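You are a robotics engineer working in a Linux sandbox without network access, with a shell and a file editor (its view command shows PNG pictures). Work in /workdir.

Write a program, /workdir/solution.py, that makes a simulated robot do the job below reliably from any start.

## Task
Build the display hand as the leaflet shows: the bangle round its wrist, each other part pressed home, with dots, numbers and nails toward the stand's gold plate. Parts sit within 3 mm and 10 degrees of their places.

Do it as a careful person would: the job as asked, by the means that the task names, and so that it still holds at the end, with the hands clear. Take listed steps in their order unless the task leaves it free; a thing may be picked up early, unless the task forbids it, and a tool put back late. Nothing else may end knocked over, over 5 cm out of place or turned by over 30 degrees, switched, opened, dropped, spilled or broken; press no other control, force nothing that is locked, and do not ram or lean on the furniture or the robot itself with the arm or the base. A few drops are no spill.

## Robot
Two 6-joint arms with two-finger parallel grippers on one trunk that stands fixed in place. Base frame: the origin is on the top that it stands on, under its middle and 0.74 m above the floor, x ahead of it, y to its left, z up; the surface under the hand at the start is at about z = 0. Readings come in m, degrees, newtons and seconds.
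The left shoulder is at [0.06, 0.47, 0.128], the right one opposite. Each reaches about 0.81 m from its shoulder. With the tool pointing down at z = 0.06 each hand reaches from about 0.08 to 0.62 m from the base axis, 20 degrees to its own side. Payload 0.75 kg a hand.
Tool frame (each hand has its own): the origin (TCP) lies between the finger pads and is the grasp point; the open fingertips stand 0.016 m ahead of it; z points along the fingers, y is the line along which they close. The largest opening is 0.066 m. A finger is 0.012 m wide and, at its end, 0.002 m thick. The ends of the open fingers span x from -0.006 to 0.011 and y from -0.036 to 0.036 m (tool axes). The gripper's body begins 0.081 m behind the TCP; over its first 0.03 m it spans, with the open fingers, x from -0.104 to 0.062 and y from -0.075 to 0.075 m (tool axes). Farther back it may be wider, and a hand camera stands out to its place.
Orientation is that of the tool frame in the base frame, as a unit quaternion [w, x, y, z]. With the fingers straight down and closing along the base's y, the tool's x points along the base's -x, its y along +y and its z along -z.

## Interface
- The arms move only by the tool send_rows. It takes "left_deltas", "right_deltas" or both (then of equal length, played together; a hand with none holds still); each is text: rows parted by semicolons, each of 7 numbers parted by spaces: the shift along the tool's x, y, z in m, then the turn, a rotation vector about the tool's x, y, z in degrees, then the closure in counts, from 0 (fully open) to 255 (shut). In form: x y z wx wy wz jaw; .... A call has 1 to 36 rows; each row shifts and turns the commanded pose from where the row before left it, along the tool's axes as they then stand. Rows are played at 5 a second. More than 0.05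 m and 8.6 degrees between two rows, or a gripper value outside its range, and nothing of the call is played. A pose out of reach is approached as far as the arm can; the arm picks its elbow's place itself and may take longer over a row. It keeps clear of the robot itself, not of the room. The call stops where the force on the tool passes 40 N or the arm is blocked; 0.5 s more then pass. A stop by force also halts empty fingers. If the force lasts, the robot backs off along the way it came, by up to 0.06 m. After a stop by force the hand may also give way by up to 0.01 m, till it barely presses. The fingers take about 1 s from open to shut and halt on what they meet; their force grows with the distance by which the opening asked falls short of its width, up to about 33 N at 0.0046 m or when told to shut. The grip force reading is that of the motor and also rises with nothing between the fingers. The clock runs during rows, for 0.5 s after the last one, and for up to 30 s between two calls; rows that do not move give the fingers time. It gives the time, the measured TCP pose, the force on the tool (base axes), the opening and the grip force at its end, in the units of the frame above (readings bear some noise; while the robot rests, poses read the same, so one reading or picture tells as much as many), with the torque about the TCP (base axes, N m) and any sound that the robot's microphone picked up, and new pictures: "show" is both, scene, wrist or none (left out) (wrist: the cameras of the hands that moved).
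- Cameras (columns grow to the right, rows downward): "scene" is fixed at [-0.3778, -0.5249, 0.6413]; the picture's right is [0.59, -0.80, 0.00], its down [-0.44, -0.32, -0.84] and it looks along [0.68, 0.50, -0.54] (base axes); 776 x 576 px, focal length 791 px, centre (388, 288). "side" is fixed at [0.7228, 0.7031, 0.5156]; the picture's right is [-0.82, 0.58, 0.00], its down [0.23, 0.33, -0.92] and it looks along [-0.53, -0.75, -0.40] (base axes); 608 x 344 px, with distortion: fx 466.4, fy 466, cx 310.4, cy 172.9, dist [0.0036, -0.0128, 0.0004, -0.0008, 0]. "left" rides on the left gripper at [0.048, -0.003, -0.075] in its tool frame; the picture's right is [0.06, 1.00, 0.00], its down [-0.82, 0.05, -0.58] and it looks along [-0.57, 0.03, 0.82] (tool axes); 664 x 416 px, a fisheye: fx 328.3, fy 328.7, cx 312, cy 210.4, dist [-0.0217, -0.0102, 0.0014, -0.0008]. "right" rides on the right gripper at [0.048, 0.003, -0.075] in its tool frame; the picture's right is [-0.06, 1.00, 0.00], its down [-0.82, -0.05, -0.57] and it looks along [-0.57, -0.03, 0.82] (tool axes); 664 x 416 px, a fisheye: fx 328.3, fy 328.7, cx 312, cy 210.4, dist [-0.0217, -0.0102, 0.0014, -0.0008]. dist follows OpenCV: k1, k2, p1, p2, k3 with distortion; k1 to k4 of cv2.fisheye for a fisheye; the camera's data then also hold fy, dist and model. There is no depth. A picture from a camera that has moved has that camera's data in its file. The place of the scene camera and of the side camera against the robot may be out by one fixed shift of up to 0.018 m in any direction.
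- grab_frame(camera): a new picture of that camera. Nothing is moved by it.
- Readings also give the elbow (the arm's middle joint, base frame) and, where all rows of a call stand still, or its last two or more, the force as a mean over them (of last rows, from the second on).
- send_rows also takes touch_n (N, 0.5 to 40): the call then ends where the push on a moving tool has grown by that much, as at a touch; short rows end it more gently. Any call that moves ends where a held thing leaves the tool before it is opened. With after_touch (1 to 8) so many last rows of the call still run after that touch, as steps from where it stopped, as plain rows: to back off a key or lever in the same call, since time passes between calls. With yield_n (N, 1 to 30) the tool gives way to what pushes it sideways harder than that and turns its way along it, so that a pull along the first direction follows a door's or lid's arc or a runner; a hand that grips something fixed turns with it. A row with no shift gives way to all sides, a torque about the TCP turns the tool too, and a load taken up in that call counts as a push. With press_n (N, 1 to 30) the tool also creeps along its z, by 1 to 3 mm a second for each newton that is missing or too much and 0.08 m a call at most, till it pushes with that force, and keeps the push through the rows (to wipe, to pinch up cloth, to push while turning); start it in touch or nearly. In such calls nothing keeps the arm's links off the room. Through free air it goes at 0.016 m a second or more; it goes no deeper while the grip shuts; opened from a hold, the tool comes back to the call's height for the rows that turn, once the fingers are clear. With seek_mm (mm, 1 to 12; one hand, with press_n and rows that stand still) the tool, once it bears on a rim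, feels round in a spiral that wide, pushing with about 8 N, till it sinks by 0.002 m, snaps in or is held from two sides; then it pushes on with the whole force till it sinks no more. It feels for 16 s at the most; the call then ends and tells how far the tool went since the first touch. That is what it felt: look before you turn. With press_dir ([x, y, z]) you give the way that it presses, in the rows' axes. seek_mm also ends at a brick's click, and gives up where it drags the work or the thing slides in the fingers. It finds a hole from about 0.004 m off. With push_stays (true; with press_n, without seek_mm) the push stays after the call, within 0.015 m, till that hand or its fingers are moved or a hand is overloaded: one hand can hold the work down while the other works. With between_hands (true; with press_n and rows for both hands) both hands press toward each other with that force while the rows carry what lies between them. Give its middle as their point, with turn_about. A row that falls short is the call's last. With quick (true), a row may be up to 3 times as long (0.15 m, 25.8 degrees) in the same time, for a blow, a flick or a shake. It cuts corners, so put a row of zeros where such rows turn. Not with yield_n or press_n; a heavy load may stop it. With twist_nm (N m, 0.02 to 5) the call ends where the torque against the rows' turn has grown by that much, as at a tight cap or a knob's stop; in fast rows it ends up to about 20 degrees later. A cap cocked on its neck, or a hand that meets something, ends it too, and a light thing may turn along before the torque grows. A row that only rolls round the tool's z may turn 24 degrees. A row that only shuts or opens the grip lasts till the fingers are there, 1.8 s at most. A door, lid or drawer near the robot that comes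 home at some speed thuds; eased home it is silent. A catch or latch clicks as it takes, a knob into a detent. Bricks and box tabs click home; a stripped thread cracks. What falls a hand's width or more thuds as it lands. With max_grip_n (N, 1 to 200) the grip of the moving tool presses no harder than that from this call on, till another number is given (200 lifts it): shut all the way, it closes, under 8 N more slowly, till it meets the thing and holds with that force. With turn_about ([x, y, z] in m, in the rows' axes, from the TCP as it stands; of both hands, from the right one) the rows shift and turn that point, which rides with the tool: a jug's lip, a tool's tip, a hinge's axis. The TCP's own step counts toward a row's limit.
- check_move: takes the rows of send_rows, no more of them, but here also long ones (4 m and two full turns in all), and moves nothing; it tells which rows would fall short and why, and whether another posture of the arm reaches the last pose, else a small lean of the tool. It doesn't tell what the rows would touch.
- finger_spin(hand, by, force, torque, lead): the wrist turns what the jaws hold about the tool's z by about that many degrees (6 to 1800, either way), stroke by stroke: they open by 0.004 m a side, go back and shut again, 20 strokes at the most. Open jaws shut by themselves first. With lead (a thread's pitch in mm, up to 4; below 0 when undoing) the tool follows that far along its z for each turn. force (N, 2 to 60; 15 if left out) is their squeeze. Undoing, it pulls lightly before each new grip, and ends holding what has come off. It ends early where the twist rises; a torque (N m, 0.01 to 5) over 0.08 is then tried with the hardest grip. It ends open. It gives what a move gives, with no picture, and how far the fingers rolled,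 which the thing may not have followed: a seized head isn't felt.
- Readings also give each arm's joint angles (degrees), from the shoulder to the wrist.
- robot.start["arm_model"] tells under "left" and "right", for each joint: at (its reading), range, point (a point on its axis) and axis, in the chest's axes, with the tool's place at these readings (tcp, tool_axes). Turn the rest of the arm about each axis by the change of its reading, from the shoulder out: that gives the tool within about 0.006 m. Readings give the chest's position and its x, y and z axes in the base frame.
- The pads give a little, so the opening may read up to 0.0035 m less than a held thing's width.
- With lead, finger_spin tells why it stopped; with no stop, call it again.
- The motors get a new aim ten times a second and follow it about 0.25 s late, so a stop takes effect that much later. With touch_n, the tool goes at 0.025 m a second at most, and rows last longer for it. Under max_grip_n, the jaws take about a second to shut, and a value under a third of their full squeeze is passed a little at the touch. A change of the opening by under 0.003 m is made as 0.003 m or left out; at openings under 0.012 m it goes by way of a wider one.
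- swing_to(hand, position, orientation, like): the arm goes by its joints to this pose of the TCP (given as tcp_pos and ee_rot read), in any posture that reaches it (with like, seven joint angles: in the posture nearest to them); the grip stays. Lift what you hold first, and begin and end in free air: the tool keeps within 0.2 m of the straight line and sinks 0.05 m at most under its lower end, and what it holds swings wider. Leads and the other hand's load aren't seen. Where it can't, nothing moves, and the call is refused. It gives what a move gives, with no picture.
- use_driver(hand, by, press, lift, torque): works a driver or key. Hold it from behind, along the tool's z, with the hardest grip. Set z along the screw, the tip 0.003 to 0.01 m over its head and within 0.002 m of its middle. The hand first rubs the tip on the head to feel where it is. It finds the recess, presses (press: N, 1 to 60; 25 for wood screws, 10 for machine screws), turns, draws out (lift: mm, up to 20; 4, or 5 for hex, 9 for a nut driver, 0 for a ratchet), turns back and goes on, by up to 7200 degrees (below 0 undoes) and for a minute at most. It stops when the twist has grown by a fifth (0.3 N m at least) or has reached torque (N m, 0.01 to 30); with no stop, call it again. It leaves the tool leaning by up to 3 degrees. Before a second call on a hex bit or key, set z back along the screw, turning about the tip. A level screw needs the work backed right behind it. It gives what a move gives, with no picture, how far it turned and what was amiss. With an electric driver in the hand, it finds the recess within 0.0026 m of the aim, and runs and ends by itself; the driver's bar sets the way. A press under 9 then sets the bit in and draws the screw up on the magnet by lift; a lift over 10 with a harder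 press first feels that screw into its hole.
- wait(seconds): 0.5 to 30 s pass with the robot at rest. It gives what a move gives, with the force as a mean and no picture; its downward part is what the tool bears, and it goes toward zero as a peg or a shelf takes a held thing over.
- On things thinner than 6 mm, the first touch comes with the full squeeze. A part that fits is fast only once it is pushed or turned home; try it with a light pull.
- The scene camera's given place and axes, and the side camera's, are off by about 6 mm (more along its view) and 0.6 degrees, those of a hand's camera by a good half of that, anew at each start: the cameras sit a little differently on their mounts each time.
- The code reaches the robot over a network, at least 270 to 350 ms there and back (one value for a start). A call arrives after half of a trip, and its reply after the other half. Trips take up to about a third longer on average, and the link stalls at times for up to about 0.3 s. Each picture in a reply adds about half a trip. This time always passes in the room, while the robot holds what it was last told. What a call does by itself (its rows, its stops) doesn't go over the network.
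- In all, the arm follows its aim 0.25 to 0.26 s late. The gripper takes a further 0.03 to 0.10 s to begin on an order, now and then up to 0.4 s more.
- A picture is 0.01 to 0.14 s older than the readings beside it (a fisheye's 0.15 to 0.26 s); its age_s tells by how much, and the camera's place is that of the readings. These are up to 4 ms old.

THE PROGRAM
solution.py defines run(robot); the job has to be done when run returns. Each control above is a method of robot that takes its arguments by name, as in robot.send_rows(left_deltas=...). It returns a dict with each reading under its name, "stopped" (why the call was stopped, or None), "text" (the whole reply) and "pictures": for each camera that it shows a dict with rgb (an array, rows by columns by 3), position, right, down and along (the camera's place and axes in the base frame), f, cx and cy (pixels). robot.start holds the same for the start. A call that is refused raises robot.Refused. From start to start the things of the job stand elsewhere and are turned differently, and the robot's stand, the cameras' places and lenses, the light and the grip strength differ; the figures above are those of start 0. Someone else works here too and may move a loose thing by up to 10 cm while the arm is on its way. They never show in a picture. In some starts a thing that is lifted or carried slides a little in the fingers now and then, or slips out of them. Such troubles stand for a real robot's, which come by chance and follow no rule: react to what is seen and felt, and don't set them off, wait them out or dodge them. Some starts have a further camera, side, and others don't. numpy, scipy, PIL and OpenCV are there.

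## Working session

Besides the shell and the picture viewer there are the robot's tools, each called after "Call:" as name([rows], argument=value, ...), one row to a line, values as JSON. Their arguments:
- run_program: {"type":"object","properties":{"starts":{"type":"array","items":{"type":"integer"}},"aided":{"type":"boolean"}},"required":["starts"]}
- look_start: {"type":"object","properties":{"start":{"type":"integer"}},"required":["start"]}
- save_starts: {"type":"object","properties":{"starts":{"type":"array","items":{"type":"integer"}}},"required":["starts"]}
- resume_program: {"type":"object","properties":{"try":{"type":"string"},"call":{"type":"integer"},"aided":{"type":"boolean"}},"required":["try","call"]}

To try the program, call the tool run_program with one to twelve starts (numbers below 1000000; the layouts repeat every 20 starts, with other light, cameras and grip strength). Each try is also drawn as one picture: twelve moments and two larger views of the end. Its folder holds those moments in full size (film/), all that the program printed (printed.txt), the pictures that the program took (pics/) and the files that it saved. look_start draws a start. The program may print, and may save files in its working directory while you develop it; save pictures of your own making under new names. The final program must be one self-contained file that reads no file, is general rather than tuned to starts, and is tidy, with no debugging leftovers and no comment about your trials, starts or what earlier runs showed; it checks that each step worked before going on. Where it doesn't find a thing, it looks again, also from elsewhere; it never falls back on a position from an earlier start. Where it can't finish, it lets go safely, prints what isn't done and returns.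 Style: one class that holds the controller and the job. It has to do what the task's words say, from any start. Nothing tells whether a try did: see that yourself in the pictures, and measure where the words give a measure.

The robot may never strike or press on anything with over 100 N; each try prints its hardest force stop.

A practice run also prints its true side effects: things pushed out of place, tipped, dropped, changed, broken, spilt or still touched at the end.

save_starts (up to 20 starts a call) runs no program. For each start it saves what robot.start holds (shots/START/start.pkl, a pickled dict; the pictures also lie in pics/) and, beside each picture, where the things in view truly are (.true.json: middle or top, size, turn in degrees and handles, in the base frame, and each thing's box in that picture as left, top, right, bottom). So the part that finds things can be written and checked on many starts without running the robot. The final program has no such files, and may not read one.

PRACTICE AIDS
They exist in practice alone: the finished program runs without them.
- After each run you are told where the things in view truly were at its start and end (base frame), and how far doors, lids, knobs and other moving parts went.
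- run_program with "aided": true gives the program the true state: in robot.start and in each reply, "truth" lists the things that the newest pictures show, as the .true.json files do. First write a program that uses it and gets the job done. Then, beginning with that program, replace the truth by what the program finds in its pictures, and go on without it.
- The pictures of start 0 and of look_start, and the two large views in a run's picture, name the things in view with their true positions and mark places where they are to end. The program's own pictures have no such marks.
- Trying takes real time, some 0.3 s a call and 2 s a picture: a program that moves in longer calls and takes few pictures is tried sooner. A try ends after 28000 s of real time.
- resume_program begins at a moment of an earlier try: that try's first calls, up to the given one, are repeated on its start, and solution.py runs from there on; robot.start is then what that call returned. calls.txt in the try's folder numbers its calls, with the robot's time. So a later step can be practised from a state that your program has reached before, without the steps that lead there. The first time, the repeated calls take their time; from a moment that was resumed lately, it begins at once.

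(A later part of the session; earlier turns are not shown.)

```bash
cd /workdir && cat src/f_job.py src/g_main.py src/d_misc.py
```

```text
    # ------------------------------------------------------------ taking and carrying

    def approach(self, name, grasp):
        """Takes the empty jaws to a pose on a part, with one more look at it on the way."""
        jaws, over = self.arm.jaws, frame(UP * 9 * MM)
        self.snapped = False
        self.shunned.append(self.pose(name) @ grasp)
        way = inverse(self.pose(name)) @ self.outside(over @ self.pose(name) @ grasp)[::-1]
        self.travel(self.pose(name) @ way[0])
        self.look(name)
        self.stake_out()
        goal = self.pose(name) @ grasp
        self.go(*self.pose(name) @ way, over @ goal)
        self.dip(self.arm.asked)
        self.settle(jaws, over @ goal, 1 * MM)
        self.sink(jaws, goal[2, 3] - 1.2 * MM * (name == "bangle"), 6 * MM)
        self.note('  at', step_to(goal, self.pose(jaws)) / U, 'q', self.arm.joints / DEG)  #dbg
        if np.abs(step_to(self.pose(jaws), goal)[:3]).max() > (3 if stands(self.pose(name)) else 5.5) * MM:
            raise RuntimeError("the jaws do not get to it")
        self.shunned.pop()

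    def take(self, name, grasp):
        """Shuts the jaws on a part."""
        arm, width = self.arm, self.move.width
        arm.opening = width + 2 * SPARE[self.parts[name].kind][0]
        self.approach(name, grasp)
        self.grip(0.0)
        self.note('gripped', '%.1f' % (arm.width / MM), 'want %.1f' % (width / MM), 'F', arm.force, step_to(grasp, self.pose(arm.jaws, name)) / U)  #dbg
        if not -3.5 * MM < arm.width - width < 2.5 * MM:
            self.misses += [self.pose(name)] * (arm.width < 0.4 * width)
            self.lose(name)
            raise RuntimeError("the jaws missed it")
        held, rates = self.between(arm.jaws, name)
        unsure = np.diag([0, 0, 0, 0, 0, rates[5] @ self.cov @ rates[5]])
        held[1, 3] -= (held @ grasp @ frame(PINCH))[1, 3]
        self.load = name
        self.place(name, arm.jaws, held, unsure)
        self.loosen(name, self.in_jaws(name, doubt(0.7, 0.3, 0.9, 5 if name == "bangle" else 0.8, 1.5, 1)))

    def pick(self, name):
        self.move = self.plan(name)
        while self.move.arm is not self.arm:
            self.use(self.move.arm)
            self.move = self.plan(name)
        self.spin(name, yaw_of(inverse(self.pose(name)) @ self.move.stops[0].pose))
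        self.take(name, self.move.grasp)
        lifted = shifted(self.pose(self.arm.jaws), UP * LIFT)
        self.go(lifted, *self.outside(lifted))
        self.look()

    def target(self, goal):
        """The pose for the held part at a goal. The bangle keeps the slant it has in the jaws."""
        if self.load != "bangle":
            return goal
        slant, pinch = self.move.grasp @ self.pose(self.load, self.arm.jaws), apply(self.move.grasp, PINCH)
        return goal @ shifted(slant, pinch - apply(slant, pinch))

    def way_in(self, goal):
        """Poses that lead the jaws from free air to where the held part is at a goal."""
        there = self.target(goal) @ self.pose(self.arm.jaws, self.load)
        return self.outside(there)[::-1] + [there]

    def carry(self, goal):
        way = self.way_in(goal)
        self.note('  way', [(p[:3, 3] - way[-1][:3, 3]) / MM for p in way[:-1]])  #dbg
        self.travel(way[0])
        self.go(*way)

    def set_down(self, name, rest):
        """Stands the held part down gently and draws back. Where it then is has to be seen anew."""
        self.shunned.append(rest @ self.move.grasp)
        self.carry(shifted(rest, UP * (LIFT + GAP)))
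        self.shunned.pop()
        self.dip(self.arm.asked)
        self.settle(name, self.target(shifted(rest, UP * LIFT)), (0.55 if name in DIGITS else 2) * MM)
        self.sink(name, self.target(rest)[2, 3] - 6 * MM, 3 * MM)
        self.note('  down', step_to(self.target(rest), self.pose(name)) / U, 'F', self.arm.force)  #dbg
        if name in DIGITS and apart(self.pose(name), rest) > 6 * MM:
            raise RuntimeError("it does not go back into its tray")
        for pose in tipping(self.parts[name], rest, self.pose(self.arm.jaws, name)):
            self.go(pose)
        self.lose(name)
        self.grip(self.move.width + 2 * SPARE[self.parts[name].kind][0])
        self.withdraw()

    def put_back(self, name):
        hold = Record(arm=self.arm, grasp=self.move.grasp, width=self.move.width, cost=0, stops=[])
        move = self.cheapest(name, self.via(name, [hold], self.free_rests(name)))
        if move is None:
            raise RuntimeError("there is no place to set it down")
        self.set_down(name, move.stops[0].pose)

    def showing_pose(self, name, entry):
        """A pose near the entry from which the camera sees much of the held part and of its host."""
        arm, host = self.arm, self.parts[name].host
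        bulk, cloud = self.load_of(0), self.obstacles(name)
        mount, held = (self.pose(key, arm.jaws) for key in (arm.camera, name))

        def worth(pose):
            if self.reaches(arm, pose) is None or clearance(pose, bulk, cloud) < ROOM:
                return -1
            back = inverse(pose @ mount)
            scene = {key: (self.parts[key].shape, back @ self.pose(key)) for key in ["stand"] + self.built}
            scene[name] = (self.parts[name].shape, back @ pose @ held)
            return np.prod([10 + len(outline(arm.view, *scene[key], [scene[other] for other in scene
                                                                     if other != key]).cue)
                            for key in (name, host)])

        return max([entry] + [shifted(entry, (0.03 * np.cos(a), 0.03 * np.sin(a), 0.005))
                              for a in np.arange(8) * np.pi / 4], key=worth)

    def check_hold(self):
        """Looks at the work and at the held part, which may both have shifted. True unless it is askew."""
        self.loosen("stand", doubt(0.4, 0.4, 0, 0, 0, 0.3))
        return self.load not in self.look("stand")

    def bring(self, name):
        """Takes the held part to hover over its seat, with a good look at both on the way."""
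        height = self.parts[name].depth + 2 * GAP
        self.travel(self.showing_pose(name, self.way_in(self.seat(name, height))[0]))
        self.check_hold()
        self.carry(self.seat(name, height))

    # ------------------------------------------------------------ fitting

    def proud(self, name):
        """How far a part stands off its seat."""
        return (inverse(self.seat(name)) @ self.pose(name))[2, 3]

    def insert(self, name):
        """Sets a hovering part gently onto its seat and pushes. From a rim it lifts and aims anew."""
        arm, part = self.arm, self.parts[name]
        hovering, entered = arm.asked, max(part.depth - 4.5 * MM, 6.6 * MM)
        spacing = np.array([2.2, 1.5] if name == "palm" else [1.2, 1.2]) * MM
        for count, (x, y, turn) in enumerate(AIMS):
            if count in (1, 4, 7):
                self.withdraw()
                self.bring(name)
                hovering = arm.asked
            self.dip(hovering)
            if not self.check_hold() and count and part.kind == "nail":
                break
            goal = self.seat(name, part.depth + GAP) @ upright(*spacing * (x, y), 0, turn * DEG)
            self.settle(name, goal, 0.55 * MM)
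            self.dbg_truth(name)  #dbg
            hovering = arm.asked
            self.sink(name, self.seat(name)[2, 3], 3 * MM)
            aside = np.hypot(*step_to(goal, self.pose(name))[:2])
            self.note('  sunk', step_to(self.seat(name), self.pose(name)) / U, 'F', arm.force)  #dbg
            if not self.snapped: self.dbg_truth(name)  #dbg
            if self.snapped or aside < 1.1 * MM or self.proud(name) < entered:
                limit = entered if count < 2 else max(entered, part.depth - 2.2 * MM)
                self.push(name, goal, lambda: not -2.5 * MM < self.proud(name) < limit)
            if not self.snapped and self.proud(name) < entered:
                askew = name in self.look() and part.kind == "nail"
                self.dbg_truth(name, False)  #dbg
                if not askew and self.proud(name) < (3.5 * MM if part.kind == "nail" else entered):
                    return
            if self.snapped:
                return
            self.dip(hovering)
        self.shunned.append(self.seat(name) @ self.move.grasp)
        raise RuntimeError("it does not go onto its seat")

    def lower(self, name):
        """Threads the hovering bangle over the wrist and sets it down on the stand."""
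        self.dip(self.arm.asked)
        self.check_hold()
        for start, end in ((self.parts[name].depth + GAP, 46 * MM), (46 * MM, 0.5 * MM)):
            self.settle(name, self.target(self.seat(name, start)), 1 * MM)
            self.sink(name, self.target(self.seat(name, end))[2, 3], 6 * MM)
        self.note('  sunk', step_to(self.target(self.seat(name)), self.pose(name)) / U, 'F', self.arm.force)  #dbg
        if self.pose(name)[2, 3] > self.target(self.seat(name, 20 * MM))[2, 3]:
            raise RuntimeError("it does not go over the wrist")

    def perch(self, name):
        """Enters a part as let go on its seat, where it sits loosely unless it has snapped."""
        part = self.parts[name]
        if name == "bangle":
            self.place(name, part.host, part.seat, doubt(1.5, 3, 0.7, 1, 1, 1))
        elif self.snapped:
            self.place(name, part.host, part.seat, doubt(0.3, 0.3, 0.4, 0.5, 0.5, 1.5))
        else:
            self.place(name, part.host, shifted(part.seat, UP * 3 * MM), doubt(0.7, 0.7, 2.5, 3, 3, 3))

    def release(self, name):
        """Lets go of a part on its seat, draws back and looks how it sits."""
        part, pose, cloud = self.parts[name], self.pose(self.arm.jaws), self.obstacles()
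        self.load = None
        self.grip(max(part.width + 2 * (SPARE[part.kind][1] + np.array([0, 1, 2, 3.5]) * MM),
                      key=lambda width: clearance(pose, self.bulk(width), cloud)))
        self.perch(name)
        self.loosen("stand", doubt(1.5, 1.5, 0, 0, 0, 1.5))
        self.withdraw()
        self.look("stand")
        self.note('seated', name, step_to(self.seat(name), self.pose(name)) / U, self.snapped)  #dbg

    def reach_down(self, name, height, azimuths):
        """Sets the jaws' tips on a part's axis, at a height on it, as upright as they reach."""
        arm = self.arm
        bulk, cloud = self.bulk(arm.opening), self.obstacles(name)
        for tilt, azimuth in product((0, 6, 12, 19, 26), azimuths):
            grasp = frame(UP * height) @ pointing(azimuth * DEG, tilt * DEG) @ frame(-TIPS)
            pose = self.pose(name) @ grasp
            joints = self.reaches(arm, shifted(pose, UP * 20 * MM))
            if joints is not None and joints[2] > 35 * DEG and self.way_out(arm, pose, bulk, cloud):
                return self.approach(name, grasp)
        raise RuntimeError("its top is out of reach")

    def centre(self, name):
        """Spreads the jaws inside the bangle till it lies evenly round the wrist."""
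        for within in (1.1 * MM, 1.6 * MM, 2 * MM):
            self.note('  bangle at', step_to(self.seat(name), self.pose(name)) / U)  #dbg
            if np.all(np.abs(step_to(self.seat(name), self.pose(name))[1:3]) < (within, 2 * MM)):
                return
            self.arm.opening = 45 * MM
            self.reach_down("wrist", 5 * MM, (0, 180))
            self.grip(51 * MM)
            self.grip(45 * MM)
            self.perch(name)
            self.loosen("stand", doubt(1, 1, 0, 0, 0, 1))
            self.withdraw()
            self.look(name)

    def tamp(self, name):
        """Presses again on a part that has not snapped: on its top, or a nail with a new, higher grip.
        If that won't do, it is to be taken off."""
        part, jaws = self.parts[name], self.arm.jaws
        if part.kind == "nail":
            self.take(name, shifted(self.move.grasp, UP * 6 * MM))
            self.push(name, self.pose(name), lambda: self.proud(name) < -6 * MM)
            self.release(name)
        else:
            self.arm.opening, top = 0.0, part.shape.cloud[:, 2].max()
            self.reach_down(name, top + 2 * MM, range(0, 360, 30))
            self.sink(jaws, self.pose(jaws)[2, 3] - 10 * MM, 3 * MM)
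            self.push(name, self.pose(name), lambda: self.pose(jaws, name)[2, 3] < top + 10 * MM)
            self.withdraw()
        if not self.snapped:
            self.hang(name, None)
            self.strayed[name] = self.pose(name)
            raise RuntimeError("it has not snapped home")
        self.perch(name)

    # ------------------------------------------------------------ the whole job

    def back_off(self):
        """Lets go of what is fast or was missed, and takes the hand into free air."""
        if self.load and self.snapped:
            self.release(self.load)
        if self.load is None and self.arm.opening == 0:
            self.grip(self.arm.width + 8 * MM)
        self.withdraw()
        self.go(*self.wriggle(self.pose(self.arm.jaws), 2 * ROOM))

    def advance(self, name, attempt):
        """Takes a part on from wherever it now is. True once it is home."""
        if "stand" not in self.homes:
            self.use(self.arms["left"])
        if not self.locate("stand"):
            raise LookupError("the stand is nowhere to be seen")
        if self.load and (name not in DIGITS or attempt % 3 == 0):
            self.put_back(name)
        if not self.locate(name):
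            raise LookupError("it is nowhere to be seen")
        if self.nodes[name].parent is None:
            for other in self.parts:
                near = self.parts[other].side * (self.pose(name) - self.pose("stand"))[1, 3] > 0
                if near and (other not in self.homes or attempt == 0):
                    self.locate(other)
            self.pick(name)
            if not self.move.stops[1].seated:
                self.set_down(name, self.move.stops[1].pose)
                return False
        if self.load:
            self.bring(name)
            (self.lower if name == "bangle" else self.insert)(name)
            self.release(name)
        self.use(self.move.arm)
        if name == "bangle":
            self.centre(name)
        elif not self.snapped:
            self.tamp(name)
        self.built.append(name)
        return True

    def clear_away(self, attempt):
        """Sets down what the hand may still hold and takes it away from the work."""
        if self.load:
            self.back_off()
            self.put_back(self.load)
        self.park()
        return True

    def persist(self, label, step):
        """Repeats a step till it is done. After a mishap the hand backs off first."""
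        for attempt in range(12):
            try:
                self.note('=====', label, attempt)  #dbg
                if attempt:
                    self.back_off()
                if step(attempt):
                    return True
            except (RuntimeError, np.linalg.LinAlgError, self.robot.Refused) as trouble:
                print(f"{label}: {trouble}")
                self.note('TROUBLE', label, trouble)  #dbg
            except LookupError as trouble:
                print(f"{label}: {trouble}")
                self.note('TROUBLE', label, repr(trouble))  #dbg
                break
        return False

    def build(self):
        steps = list(self.parts)[1:]
        for name in steps:
            if not self.persist(name, partial(self.advance, name)):
                print("Not fitted:", ", ".join(steps[len(self.built):]))
                break
        self.persist("clearing away", self.clear_away)


def run(robot):
    Builder(robot).build()
# ---------------------------------------------------------------- readings and distances

def tool_reading(reply, hand):
    turn = Rotation.from_quat(np.roll(reply[hand + "_ee_rot"], -1))
    return frame(reply[hand + "_tcp_pos"], turn.as_rotvec())


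def camera_reading(picture):
    return from_axes([picture[key] for key in ("right", "down", "along")], picture["position"])


def clearance(pose, bulk, cloud):
    """The least distance of convex bodies at a pose from a cloud of points. Their height counts by
    half, as the trays' rims are not among the points."""
    least = 0.05
    for hull, place in bulk:
        place = pose @ place
        near = cloud[np.sum((cloud - apply(place, hull.middle)) ** 2, 1) < (hull.radius + least) ** 2]
        if len(near):
            depth = apply(inverse(place), near) @ hull.planes[:, :3].T + hull.planes[:, 3]
            least = min(least, depth.max(1).min())
        least = min(least, (apply(place, hull.corners)[:, 2].min() - hull.floor) / 2)
    return least
```

```bash
cd /workdir && cat src/c_vision.py
```

```text
# ---------------------------------------------------------------- pictures

UNSURE = 0.5
CORNER, GRAIN = np.array([-0.1, -0.4, 0.0]), 2 * MM  # of a map of the table


def toned(view, tones):
    """A view with these tones, which are light, warmth and redness, and with their slopes."""
    soft = cv2.GaussianBlur(tones, (0, 0), 2)
    scale = np.full_like(soft, 2)
    scale[..., 0] /= soft[..., 0] + 25
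    return changed(view, tones=tones, slopes=[np.gradient(soft, axis=axis) * scale for axis in (1, 0)])


def view_of(picture):
    red, green, blue = np.moveaxis(cv2.GaussianBlur(picture["rgb"].astype(np.float32), (0, 0), 0.7), 2, 0)
    light = 0.3 * red + 0.5 * green + 0.2 * blue
    view = Record(focal=np.array([picture["f"], picture["fy"]]), bend=np.array(picture["dist"][:4]),
                  centre=np.array([picture["cx"], picture["cy"]]), size=np.array(light.shape[::-1]),
                  hidden=np.zeros(light.shape, np.uint8), skin=None, cues=CUES)
    return toned(view, np.dstack([light, (red - blue) / (light + 15), (red - 2 * green + blue) / (light + 15)]))


def flushed(view):
    """A view for fallen parts. Their tops may be in shade, and their skin has to stand out from the
    table's wood, which is as warm but less red. Where the light glares, there is no telling."""
    light, warmth, redness = np.moveaxis(cv2.GaussianBlur(view.tones, (0, 0), 1), 2, 0)
    lit = light >= min(70, np.median(light))
    warmth = warmth - np.percentile(warmth[lit], 75)
    redness = redness - np.percentile(redness[lit & (warmth > -0.05)], 35)
    skin = np.clip(np.min([(redness - 0.02) / 0.05, (warmth + 0.19) / 0.1, (light - 45) / 25], 0), 0, 1)
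    view = changed(view, skin=np.maximum(skin, light > 232), cues=CUES.copy())
    view.cues[BRIGHT] = CUES[ANY]
    return toned(view, view.tones + np.dstack([0 * skin, 0 * skin, 0.1 * skin]))


def project(view, points):
    """Fisheye pixels of points in the camera's frame."""
    aside = np.maximum(np.hypot(points[..., 0], points[..., 1]), 1e-9)
    angle = np.arctan2(aside, points[..., 2])
    bent = angle * np.polyval(np.r_[view.bend[::-1], 1], np.minimum(angle ** 2, 2))
    return points[..., :2] * (bent / aside)[..., None] * view.focal + view.centre


def rays_of(view, pixels):
    flat = (np.asarray(pixels, float) - view.centre) / view.focal
    angle = bent = np.maximum(np.linalg.norm(flat, axis=-1, keepdims=True), 1e-9)
    for _ in range(8):
        angle = bent / np.polyval(np.r_[view.bend[::-1], 1], angle ** 2)
    return np.concatenate([flat * np.sin(angle) / bent, np.cos(angle)], -1)


def lookup(image, pixels):
    return cv2.remap(image, np.asarray(pixels, np.float32), None, cv2.INTER_LINEAR,
                     borderMode=cv2.BORDER_REPLICATE)


def in_sight(view, pixels):
    column, row = np.moveaxis(np.clip(pixels.round().astype(int), 0, view.size - 1), -1, 0)
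    return (np.all((pixels > 3) & (pixels < view.size - 4), -1) & (view.hidden[row, column] == 0)
            & (np.linalg.norm(pixels - view.centre, axis=-1) < 330))


def pierced(hull, eye, points):
    """For the rays from an eye through points: how far past each one they enter a convex body."""
    length = np.linalg.norm(points - eye, axis=1)
    rays = (points - eye) / length[:, None]
    toward = hull.middle - eye
    past = np.full(len(points), np.inf)
    near = toward @ toward - (rays @ toward) ** 2 < (hull.radius + MM) ** 2
    if near.any():
        rate = rays[near] @ hull.planes[:, :3].T
        at = (0.4 * MM - hull.planes @ np.r_[eye, 1]) / np.where(rate == 0, 1e-9, rate)
        enter, leave = np.where(rate < 0, at, -1).max(1), np.where(rate >= 0, at, 9).min(1)
        past[near] = np.where((enter < leave) & (leave > 0), enter - length[near], np.inf)
    return past


def showing(shape, pose, others, points, piece, skin):
    """Which points of a shape are neither hidden nor, being skin, seen against more skin."""
    clear = np.ones(len(points), bool)
    for other, place in [(shape, pose)] + others:
        back = inverse(place)
        local = apply(back @ pose, points)
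        for number, hull in other.hulls:
            past = pierced(hull, back[:3, 3], local)
            lost = (past < -2 * MM) | (past < 1) & skin & hull.skin
            clear &= ~lost | (other is shape) & (piece == number)
    return clear


def outline(view, shape, pose, others, gap=3.0):
    """Points along those edges of a shape that the camera sees, a gap of pixels apart."""
    sight = inverse(pose)[:3, 3] - shape.start
    one, other = (np.sum(normal * sight, 1) >= 0 for normal in (shape.one, shape.other))
    cue = np.where(one != other, shape.outline, UNSEEN)
    cue = np.where((cue == UNSEEN) & (one | other), shape.crease, cue)
    edge = np.flatnonzero(cue != UNSEEN)
    ends = project(view, apply(pose, [shape.start[edge], shape.end[edge]]))
    length = np.minimum(np.linalg.norm(ends[1] - ends[0], axis=1), 400)
    marks = np.arange(gap / 2, length.sum(), gap)
    index = np.searchsorted(length.cumsum(), marks)
    edge, share = edge[index], (length.cumsum()[index] - marks) / length[index]
    along = shape.end[edge] - shape.start[edge]
    points = shape.end[edge] - share[:, None] * along
    keep = in_sight(view, project(view, apply(pose, points)))
    keep[keep] = showing(shape, pose, others, points[keep], shape.piece[edge[keep]],
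                         cue[edge[keep]] == SKIN)
    out = shape.out[edge]
    crease = (one & other)[edge] & np.any(shape.one != shape.other, 1)[edge]
    out[crease] = shape.one[edge[crease]] * (1, 1, 0)
    return Record(points=points[keep], along=along[keep], out=out[keep], cue=cue[edge[keep]])


def drawn(view, edges, pose):
    """The edge points' pixels, their outward normals and their motion with a step of the pose."""
    points = apply(pose, edges.points)
    pixels = project(view, points)
    rates = np.stack([project(view, points + 1e-5 * axis) - pixels for axis in pose[:3, :3].T], -1)
    rates /= 1e-5
    normals = unit(np.einsum("nij,nj->ni", rates, edges.along))[:, ::-1] * (1, -1)
    normals *= np.where(np.einsum("ni,nij,nj->n", normals, rates, edges.out) < 0, -1, 1)[:, None]
    return pixels, normals, np.concatenate([rates, np.cross(edges.points[:, None], rates)], -1)


def contrast(change, cues):
    """How well changes of tone (points by tries by 3) agree with each point's cue."""
    size = np.sqrt(np.square(change) @ np.array([1, 1, 3], np.float32))
    return cues[:, :1] * size + np.einsum("nmk,nk->nm", change, cues[:, 1:])


def nearest_edges(view, pixels, normals, cue, reach):
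    """For each point: how far along its normal the likeliest edge lies, and how clear that is."""
    steps = np.arange(-reach - 3, reach + 3.1, 0.5)
    line = pixels[:, None] + normals[:, None] * steps[:, None]
    tones = sum(lookup(view.tones, line + k * normals[:, None, ::-1] * (1, -1)) for k in (-1, 0, 1)) / 3
    change = 2 * gaussian_filter1d(tones, 1.5, axis=1, order=1)
    change[..., 0] /= uniform_filter1d(tones[..., 0], 9, axis=1) + 25
    fit = contrast(change, view.cues[cue])
    before, here, after = fit[:, :-2], fit[:, 1:-1], fit[:, 2:]
    steps = steps[1:-1]
    peaks = (here >= before) & (here > after) & (here > 0) & (np.abs(steps) <= reach)
    score = np.sqrt(here * peaks) * np.exp(-0.5 * (steps / (0.8 * reach)) ** 2)
    best = np.arange(len(pixels)), score.argmax(1)
    bow = np.minimum(before + after - 2 * here, -1e-9)[best]
    offsets = steps[best[1]] + 0.5 * np.clip(0.5 * (before - after)[best] / bow, -1, 1)
    return offsets, np.clip((here[best] - 0.012) / 0.04, 0, 1) * peaks[best]


def evidence(view, drawing, cue, steps):
    """How well a drawn outline lies on edges after each of some small steps of its pose."""
    pixels, normals, rates = drawing
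    spots = (pixels[:, None] + np.swapaxes(rates @ steps.T, 1, 2)).astype(np.float32)
    change = sum(lookup(slope, spots) * part[:, None, None].astype(np.float32)
                 for slope, part in zip(view.slopes, normals.T))
    return np.tanh(np.maximum(contrast(change, view.cues[cue]), 0) / 0.05).mean(0)


def thinned(edges, most):
    few = slice(None, None, len(edges.cue) // most + 1)
    return Record(**{key: value[few] for key, value in vars(edges).items()})


def rough_fit(view, edges, pose, prior, spread):
    """The pose near this one whose outline lies best on edges, by a narrowing random search."""
    drawing = drawn(view, edges, pose)
    metric = np.einsum("nij,nik->jk", drawing[2], drawing[2]) / len(edges.cue)
    stiffness = np.linalg.inv(spread)
    random = np.random.default_rng(0)
    best = np.zeros((1, 6))
    for width in (60, 10, 5, 2.5):
        root = np.linalg.cholesky(np.linalg.inv(stiffness / 1.5 + metric / width ** 2))
        tries = np.r_[best, best[random.integers(len(best), size=400)]
                      + random.normal(size=(400, 6)) @ root.T]
        away = tries + step_to(prior, pose)
        cost = 0.004 * np.sum(away @ stiffness * away, 1) - evidence(view, drawing, edges.cue, tries)
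        best = tries[np.argsort(cost)[:16]]
    return moved(pose, best[0])


def fine_fit(view, edges, pose, prior, spread, reaches):
    """Pulls the outline onto the edges. It may also lie a little outside or inside them all round."""
    stiffness = np.linalg.inv(spread)
    swell = 0.0
    for reach in reaches:
        pixels, normals, rates = drawn(view, edges, pose)
        offsets, clear = nearest_edges(view, pixels + swell * normals, normals, edges.cue, reach)
        slope = np.c_[np.einsum("ni,nij->nj", normals, rates), np.ones(len(pixels))]
        offsets, step = offsets + swell, np.r_[np.zeros(6), swell]
        for scale in (reach, reach / 2, reach / 3):
            miss = offsets - slope @ step
            weight = clear / (1 + (miss / max(scale, 0.8)) ** 2) ** 2
            info, pull = (slope.T * weight) @ slope, (slope.T * weight) @ offsets
            info[6, 6] += 1 / 0.3 ** 2
            held = np.r_[stiffness @ step_to(prior, pose), 0]
            step = np.linalg.solve(info + np.pad(stiffness, (0, 1)), pull - held)
        fit = Record(
            at=pose, pose=moved(pose, step[:6]), count=len(pixels),
            info=info[:6, :6] - np.outer(info[6, :6], info[6, :6]) / info[6, 6],
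            pull=pull[:6] - info[6, :6] * pull[6] / info[6, 6],
            quality=np.mean(np.minimum(2 * clear, 1) * np.exp(-0.5 * (offsets - slope @ step) ** 2)))
        pose, swell = fit.pose, step[6]
    return fit


def match(view, shape, prior, spread, others):
    """Fits a shape's pose in the camera's frame to the picture; None if too little of it shows."""
    pose = prior
    edges = outline(view, shape, pose, others, 5.0)
    if len(edges.cue) < 8:
        return None
    rates = drawn(view, edges, pose)[2]
    if np.einsum("nij,jk,nik->n", rates, spread, rates).mean() > 3 ** 2:
        pose = rough_fit(view, thinned(edges, 80), pose, prior, spread)
    for reaches in ((5, 4), (3, 2, 2)):
        edges = outline(view, shape, pose, others)
        if len(edges.cue) < 12:
            return None
        fit = fine_fit(view, edges, pose, prior, spread, reaches)
        pose = fit.pose
    return fit


def colouring(view, part, points):
    """How like a part's own colour the picture is at points (spots by tries by 3) before the camera."""
    pixels = project(view, points)
    if view.skin is not None:
        return np.clip(2 * np.mean(lookup(view.skin, pixels) * in_sight(view, pixels), 0) - 0.6, 0, 1)
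    size = np.linalg.norm(part.tint)
    way = part.tint / size
    off = lookup(view.tones, pixels)[..., 1:] - part.tint
    cast = 0.22 if part.kind == "stand" else 0.1  # its gloss takes on the light's colour
    off = np.hypot(off @ way / (cast + 0.4 * size), off @ (way[::-1] * (1, -1)) / (cast + 0.15 * size))
    return np.mean(np.exp(-0.5 * off ** 2) * in_sight(view, pixels), 0)


def marking(view, part, pose, others):
    """How plainly a part's mark shows: above 1 if it is there. Where it is out of sight, UNSURE."""
    mark = part.mark
    points = apply(pose, mark.points)
    pixels = project(view, points)
    if (not in_sight(view, pixels).all() or unit(points[0].mean(0)) @ pose[:3, :3] @ mark.facing > -0.3
            or not showing(part.shape, pose, others, mark.points[0], 0, False).all()):
        return UNSURE
    tones = lookup(view.tones, pixels)
    level = tones / (tones[0, :, 0].mean() + 25, 1, 1) @ CUES[mark.cue, 1:]
    return (np.median(level[1:], 1).min() - np.percentile(level[0], 20)) / mark.strength


def relief_of(bodies):
    """A map of the height of convex bodies on the table, each given with its pose."""
    points = np.dstack(np.meshgrid(np.arange(400), np.arange(400), 0)).reshape(-1, 3) * GRAIN + CORNER
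    depths = [pierced(hull, apply(inverse(pose), pose[:3, 3] + 8 * UP), apply(inverse(pose), points))
              for hull, pose in bodies]
    return -np.min(depths, 0, initial=0).reshape(400, 400).astype(np.float32)


def sunk(part, pose, relief, shifts=(0, 0, 0)):
    """How far points of a part lie beneath a relief, after each of some shifts."""
    points = apply(pose, part.shape.cloud[::len(part.shape.cloud) // 120])[:, None] + shifts
    return lookup(relief, (points - CORNER)[..., :2] / GRAIN) - points[..., 2]


def landings(part, place, shifts, relief):
    """Where a part comes to rest at some shifts from a place. On what stands there, it tips the way
    that lets it sink lowest. Yields poses, each with the shifts that lead on from it."""
    if relief is None or sunk(part, place, relief, shifts).max() < 5 * MM:
        yield place, shifts
        return
    middle = apply(place, part.shape.cloud.mean(0))
    tips = np.r_[[np.zeros(3)], oval(0, 12 * DEG, corners=6), oval(0, 24 * DEG, corners=10)]
    poses = [frame(middle, tip) @ frame(-middle) @ place for tip in tips]
    heights = np.array([sunk(part, pose, relief, shifts).max(0) for pose in poses])
    for k in np.unique(heights.argmin(0)):
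        ends = (shifts + np.outer(heights[k], UP))[heights.argmin(0) == k]
        yield shifted(poses[k], ends.mean(0)), ends - ends.mean(0)


def scan(view, camera, part, rests, relief, centre, radius, count):
    """The likeliest poses of a part that is in one of its rests somewhere round a point."""
    size = np.ptp(part.shape.cloud[:, :2], axis=0).max()
    cell = 24 * MM if size < 30 * MM else 39 * MM
    grid = np.array(list(product(*[np.linspace(-cell / 2, cell / 2, 13)] * 2, [0])))
    spots = [(centre[0] + x, centre[1] + y, 0) for x, y in
             product(np.arange(-radius, radius + cell / 2, cell), repeat=2) if np.hypot(x, y) < radius + cell]
    back, found = inverse(camera), []
    for spot, rest in product(spots, rests):
        for place, shifts in landings(part, shifted(rest, spot), grid, relief):
            colour = colouring(view, part, apply(back, apply(place, part.spots)[:, None] + shifts))
            if colour.max() < 0.3:
                continue
            edges = thinned(outline(view, part.shape, back @ place, []), 60)
            if len(edges.cue) > 10:
                score = np.sqrt(colour) * evidence(view, drawn(view, edges, back @ place), edges.cue,
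                                                   np.c_[shifts @ place[:3, :3], 0 * shifts])
                found.append((score.max(), shifted(place, shifts[score.argmax()])))
    best, least = [], np.array([cell / 2] * 3 + [1] * 3) / (1 if relief is None else 2.5)
    for score, pose in sorted(found, key=lambda option: -option[0])[:1000]:
        near = [step_to(pose, other) for other in best if apart(pose, other) < size + cell]
        distinct = all(np.any(np.abs(step) > least) for step in near)
        if len(best) < count and score > 0.2 and distinct and len(near) < 20:
            best.append(pose)
    return best
```

```bash
cd /workdir && sed -n 1,330p src/e_core.py
```

```text
# ---------------------------------------------------------------- the job

ROOM = 15 * MM
WOBBLE = doubt(0.4, 0.4, 0.4, 0.15, 0.15, 0.15)
SHAPE_ERROR = doubt(0.15, 0.15, 0.2, 0.25, 0.25, 0.4)
GAP = 6 * MM  # over a seat's mouth, where a part is lined up; it arrives twice as high
# The jaws' play on each side before the grip and after it.
SPARE = {"wrist": (7 * MM, 3 * MM), "bangle": (3.5 * MM, 2.2 * MM), "palm": (5.5 * MM, 4 * MM),
         "finger": (6 * MM, 2.5 * MM), "nail": (6 * MM, 2.5 * MM)}
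LIFT = 17 * MM
# Where a part is aimed, try after try: steps along its x and y, and a turn in degrees.
AIMS = ((0, 0, 0), (0, 0, 0), (-1, 0, 0), (1, 0, 0), (0, 0, 0), (0, 1, 0), (0, -1, 0), (0, 0, 6), (0, 0, -6))
U = np.array([MM] * 3 + [DEG] * 3)  #dbg
TRUNK = np.concatenate([oval(z, radius, x=x, corners=16) for z, radius, x in (
    (20, 47, 0), (50, 47, 0), (80, 40, 0), (110, 30, -5), (150, 25, -15), (190, 25, -25))]) * MM


class Builder:
    def __init__(self, robot):
        self.robot = robot
        self.parts = part_list()
        self.arms = {}
        self.nodes = {}
        self.cov = np.zeros((0, 0))
        self.found = set()
        self.last_seen = {}
        self.homes = {}  # where the parts were set out
        self.strayed = {}  # where parts were when they got lost
        self.bounds = np.array([0.35, 0.3, 0.35])  # of the work: ahead, to the left, to the right
        self.shunned = []  # poses of the jaws that have led to nothing
        self.misses = []  # places where a part was thought to be but could not be had
        self.built = []
        self.move = self.load = None
        self.snapped = False
        for hand in ("left", "right"):
            self.set_up(hand, robot.start)

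    def set_up(self, hand, start):
        chain = chain_of(start, hand)
        arm = self.arm = self.arms[hand] = Record(
            hand=hand, side=1 if hand == "left" else -1, jaws=hand + " jaws", camera=hand + " camera",
            chain=chain, joints=chain.rest, before=chain.rest, bias=np.zeros(6), anchored=False,
            rising=LAG_RISING.copy(), falling=LAG_FALLING.copy(), opening=OPENING,
            mount=inverse(tool_reading(start, hand)) @ camera_reading(start["pictures"][hand]))
        self.place(hand + " base", None, chain.shoulder, doubt(4, 4, 2, 0.5, 0.5, 0.5))
        self.place(hand + " joints", hand + " base", None, np.diag(JOINT_ERROR ** 2))
        self.place(hand + " tool", hand + " joints", np.eye(4), WOBBLE)
        self.place(arm.camera, hand + " tool", arm.mount, doubt(3.5, 3.5, 3.5, 0.5, 0.5, 0.5))
        self.place(arm.jaws, hand + " tool", frame((1.05 * MM, 0.15 * MM, -0.27 * MM)),
                   doubt(0.4, 0.4, 0.4, 0.25, 0.25, 0.25))
        self.take_in(start)

    # ------------------------------------------------------------ where things are

    def place(self, name, parent, pose, spread):
        """Enters a frame afresh, with its pose on its parent and the doubt about that."""
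        if name not in self.nodes:
            self.nodes[name] = Record(slot=slice(len(self.cov), len(self.cov) + 6))
            self.cov = np.pad(self.cov, (0, 6))
        node = self.nodes[name]
        node.parent, node.pose = parent, pose
        self.cov[node.slot] = self.cov[:, node.slot] = 0
        self.cov[node.slot, node.slot] = spread

    def loosen(self, name, spread):
        slot = self.nodes[name].slot
        self.cov[slot, slot] += spread

    def trace(self, name):
        """A frame's pose in the room, and its steps for each unknown of the filter."""
        if name is None:
            return np.eye(4), np.zeros((6, len(self.cov)))
        node = self.nodes[name]
        pose, own = node.pose, np.eye(6)
        if pose is None:
            arm = self.arms[name.split()[0]]
            pose, own = forward(arm.chain, arm.joints + arm.bias)
        above, rates = self.trace(node.parent)
        rates = adjoint(inverse(pose)) @ rates
        rates[:, node.slot] += own
        return above @ pose, rates

    def between(self, origin, name):
        """The same as seen from another frame."""
        (start, start_rates), (end, end_rates) = self.trace(origin), self.trace(name)
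        pose = inverse(start) @ end
        return pose, end_rates - adjoint(inverse(pose)) @ start_rates

    def pose(self, name, origin=None):
        return self.between(origin, name)[0]

    def hang(self, name, parent):
        """Lets a frame ride on another one from now on."""
        node = self.nodes[name]
        change = np.eye(len(self.cov))
        node.pose, change[node.slot] = self.between(parent, name)
        node.parent = parent
        self.cov = change @ self.cov @ change.T

    def spin(self, name, angle):
        """Turns the frame of a thing that looks alike both ways about its own z."""
        node, turn = self.nodes[name], upright(0, 0, 0, angle)
        node.pose = node.pose @ turn
        self.cov[node.slot] = adjoint(inverse(turn)) @ self.cov[node.slot]
        self.cov[:, node.slot] = self.cov[:, node.slot] @ adjoint(inverse(turn)).T

    def fuse(self, origin, name, fit, error=SHAPE_ERROR):
        """Takes in a measurement of one frame's pose as seen from another."""
        done = np.zeros(len(self.cov))
        for _ in range(2):
            pose, rates = self.between(origin, name)
            spread = rates @ self.cov @ rates.T + error
            gain = self.cov @ rates.T @ np.linalg.inv(np.eye(6) + fit.info @ spread)
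            change = gain @ (fit.pull + fit.info @ (step_to(pose, fit.at) + rates @ done)) - done
            done += change
            for key, node in self.nodes.items():
                if node.pose is None:
                    self.arms[key.split()[0]].bias += change[node.slot]
                else:
                    node.pose = moved(node.pose, change[node.slot])
        self.cov -= gain @ fit.info @ rates @ self.cov
        self.cov = (self.cov + self.cov.T) / 2

    def known(self):
        """The parts whose places are known: those found, unless what they sit on is lost."""
        return [name for name in self.parts
                if name in self.found and ("stand" in self.found or name not in self.built)]

    # ------------------------------------------------------------ looking

    def photograph(self):
        arm = self.arm
        picture = self.robot.grab_frame(camera=arm.hand)["pictures"][arm.hand]
        self.stand_at(camera_reading(picture) @ inverse(arm.mount))
        view = view_of(picture)
        view.camera = arm.camera
        self.dbg_view(view, picture)  #dbg
        fit = None if self.load else self.fitted(view, arm.jaws, shape=jaw_edges(arm.width))
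        if fit is not None and fit.quality > 0.5:
            self.fuse(view.camera, arm.jaws, fit)
        jaws = self.pose(arm.jaws, view.camera)
        for side in (1, -1):
            corners = project(view, apply(jaws, jaw_shadow(arm.width, side)))
            cv2.fillPoly(view.hidden, [corners.round().astype(np.int32)], 1)
        arm.view = view
        return view

    def in_the_way(self, view, name):
        others = set(self.known() + self.built * (name == "stand")) - {name}
        return [(self.parts[other].shape, self.pose(other, view.camera)) for other in others]

    def aspect(self, view, name):
        """The view in which a part shows best: a big one that has strayed may lie on the bare wood."""
        loose = name in self.strayed and (name not in self.found or self.nodes[name].parent is None)
        return flushed(view) if loose and name in ("wrist", "palm") else view

    def fitted(self, view, name, slack=0, shape=None):
        """Matches a thing where it is expected, allowing for some more doubt than the filter has."""
        pose, rates = self.between(view.camera, name)
        return match(view, shape or self.parts[name].shape, pose,
                     rates @ self.cov @ rates.T + SHAPE_ERROR + slack,
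                     [] if shape else self.in_the_way(view, name))

    def slack(self, name):
        """How a loose thing may have shifted unnoticed: in the jaws, on its seat or on the table."""
        parent = self.nodes[name].parent
        if parent is None:
            tipped = 3 if name in self.strayed and name != "stand" else 0.5
            return levelled(self.pose(name), doubt(5, 5, tipped, tipped, tipped, 5))
        if parent in self.parts:
            return doubt(3, 3, 3, 4, 4, 0) if name == "bangle" else doubt(0.3, 0.3, 4, 1, 1, 0)
        if self.parts[name].kind == "nail":
            return doubt(0.5, 0.5, 5, 1.5, 1.5, 1.5)
        if self.parts[name].kind == "finger":
            return doubt(0, 0, 5, 0, 0, 1.5) + self.in_jaws(name, doubt(0.5, 0.3, 0, 1, 4, 0))
        return self.in_jaws(name, doubt(3, 0.3, 4, 3 if name == "bangle" else 1, 7, 4))

    def in_jaws(self, name, spread):
        """A doubt given along the jaws' axes at their tips, as a doubt about the held part."""
        carry = adjoint(inverse(self.nodes[name].pose) @ frame(PINCH))
        return carry @ spread @ carry.T

    def see(self, view, name):
        """True if a part shows about where it is expected, False if not, None if it is out of sight."""
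        view = self.aspect(view, name)
        fit = self.fitted(view, name)
        if fit is not None and fit.quality < 0.8 and (name not in self.built or name == "bangle"):
            other = self.fitted(view, name, self.slack(name))
            if other is not None and other.count > 35 and other.quality > max(fit.quality + 0.12, 0.58):
                self.note('  shifted', name, '%.2f -> %.2f' % (fit.quality, other.quality), step_to(self.pose(name, view.camera), other.pose) / U)  #dbg
                self.loosen(name, self.slack(name))
                fit = other
        self.dbg_fit(view, name, fit)  #dbg
        if fit is not None and fit.quality > 0.5:
            self.fuse(view.camera, name, fit)
            return True
        return None if fit is None or fit.count < 30 else False

    def see_held(self, view, name):
        """Where a held part's foot doesn't stand out, the rest tells only how far up or down it is."""
        shape, pose = self.parts[name].shape, self.pose(name, view.camera)
        plain, whole = (len(outline(view, shape, pose, others).cue)
                        for others in (self.in_the_way(view, name), []))
        if plain >= 0.8 * whole:
            self.loosen(name, self.in_jaws(name, doubt(0.4, 0.1, 0.4, 0.3, 0.8, 0.4)))
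            return self.see(view, name)
        fit = self.fitted(view, name, doubt(0, 0, 5, 0, 0, 0))
        self.dbg_fit(view, name, fit)  #dbg
        if fit is None or fit.quality <= 0.55:
            return None if fit is None or fit.count < 30 else False
        slid = step_to(pose, fit.pose)[2]
        if abs(slid) > 1.8 * MM:
            self.note('  slid', name, '%.1f' % (slid / MM))  #dbg
            self.nodes[name].pose = self.nodes[name].pose @ frame(UP * slid)
        return True

    def look(self, needed=None):
        """Updates all that the hand's camera sees, and returns the parts that fail to show."""
        view = self.photograph()
        absent = [name for name in self.known()
                  if (self.see_held if name == self.load else self.see)(view, name) is False]
        if needed in absent:
            self.lose(needed)
            self.found -= {name for name in absent if self.nodes[name].parent is None}
            raise RuntimeError(f"the {needed} is not where it was")
        return absent

    def lose(self, name):
        self.last_seen[name] = self.strayed[name] = self.pose(name)
        self.found.discard(name)
        if name == self.load:
            self.load = None

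    # ------------------------------------------------------------ moving

    def stand_at(self, tool):
        """Notes the arm's pose. Part of its error is new after a move, the more the longer that was."""
        arm, node = self.arm, self.nodes[self.arm.hand + " tool"]
        joints = backward(arm.chain, inverse(arm.chain.shoulder) @ tool, arm.joints)
        if joints is None:
            return
        kept = np.exp(-np.linalg.norm(joints - arm.before))
        node.pose = moved(np.eye(4), kept * step_to(np.eye(4), node.pose))
        self.cov[node.slot] *= kept
        self.cov[:, node.slot] *= kept
        self.cov[node.slot, node.slot] += (1 - kept ** 2) * WOBBLE
        arm.joints = arm.before = joints

    def take_in(self, reply):
        arm = self.arm
        arm.joints = np.array(reply[arm.hand + "_joint angles"])[JOINTS] * DEG
        arm.width = reply[arm.hand + "_width"]
        arm.force = np.array(reply[arm.hand + "_wrist_force"])
        self.snapped |= "snap" in (reply.get("heard") or "")
        self.stand_at(tool_reading(reply, arm.hand))
        if reply["stopped"] or not arm.anchored:
            arm.asked, arm.anchored = arm.joints, False
        if reply["stopped"] or reply.get("heard"): self.note('  !', (reply["stopped"] or '')[:90], reply.get("heard"), 'F', arm.force, 'w %.1f' % (arm.width / MM))  #dbg
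        if self.load and arm.width < 0.4 * self.move.width:
            self.lose(self.load)
            raise RuntimeError("it slipped out of the jaws")

    def jaws_at(self, arm, joints):
        base, tool, jaws = (self.nodes[f"{arm.hand} {key}"].pose for key in ("base", "tool", "jaws"))
        return base @ forward(arm.chain, joints + arm.bias)[0] @ tool @ jaws

    def joints_for(self, arm, pose, seed=None):
        """The readings at which the jaws truly stand at a pose; None if that is out of reach."""
        base, tool, jaws = (self.nodes[f"{arm.hand} {key}"].pose for key in ("base", "tool", "jaws"))
        joints = backward(arm.chain, inverse(base) @ pose @ inverse(tool @ jaws),
                          None if seed is None else seed + arm.bias)
        return None if joints is None else joints - arm.bias

    def reaches(self, arm, pose, seed=None):
        joints = self.joints_for(arm, pose, seed)
        return joints if allowed(arm.chain, joints) else None

    def anchor(self, asked):
        """Gives a joint command outright. Rows only add to it, and their small errors add up too."""
        arm = self.arm
        tool = arm.chain.shoulder @ forward(arm.chain, asked)[0]
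        reply = self.robot.swing_to(
            hand=arm.hand, position=tool[:3, 3].tolist(), like=np.insert(asked / DEG, 2, 0).tolist(),
            orientation=np.roll(Rotation.from_matrix(tool[:3, :3]).as_quat(), 1).tolist())
        arm.asked, arm.anchored = asked, True
        self.take_in(reply)

    def relaxed(self):
        """The command that just holds the arm where it is."""
        arm = self.arm
        return arm.joints + heft(arm.chain, arm.joints) * (arm.rising + arm.falling) / 2

    def send(self, commands, **options):
        """Plays joint commands as rows, with the jaws at the arm's opening."""
        arm = self.arm
        count = int(np.clip(round(255 * (1 - arm.opening / OPENING)), 0, 255))
        rows, last = [], forward(arm.chain, arm.asked)[0]
        for command in commands:
            step = step_to(last, forward(arm.chain, command)[0])
            pieces = int(max(np.linalg.norm(step[:3]) / 0.047, np.linalg.norm(step[3:]) / (8.2 * DEG)))
            for joints in np.linspace(arm.asked, command, pieces + 2)[1:]:
                tool = forward(arm.chain, joints)[0]
                step = step_to(last, tool) / [1, 1, 1, DEG, DEG, DEG]
                rows.append(" ".join(f"{value:.6f}" for value in step) + f" {count}")
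                last = tool
            arm.asked = command
        for first in range(0, len(rows), 36):
            reply = self.robot.send_rows(**{arm.hand + "_deltas": "; ".join(rows[first:first + 36])},
                                         **options)
            self.take_in(reply)
            if reply["stopped"]:
                return False
        return True

    def drive(self, path):
        """Follows a path of joint angles through free air. Each command leads its joint by what
        friction and weight take from it, and that lead is learned from long moves."""
        arm = self.arm
        lead = np.clip((arm.asked - arm.joints) / heft(arm.chain, arm.joints), arm.falling, arm.rising)
        last, run, commands = arm.joints, np.zeros(6), []
        for joints in path:
            step = (joints - last) * (np.abs(joints - last) > 0.015 * DEG)
            last, run = last + step, run * (run * step >= 0) + step
            lead = np.select([run > 0, run < 0], [arm.rising, arm.falling], lead)
            commands.append(joints + lead * heft(arm.chain, joints))
        self.play(commands)
        self.dbg_lag(run)  #dbg
        lag = (arm.asked - arm.joints) / heft(arm.chain, arm.joints)
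        for known, side in ((arm.rising, 1), (arm.falling, -1)) if arm.anchored else ():
            known += (side * run > 2 * DEG) * 0.3 * np.clip(lag - known, -0.6 * DEG, 0.6 * DEG)
```

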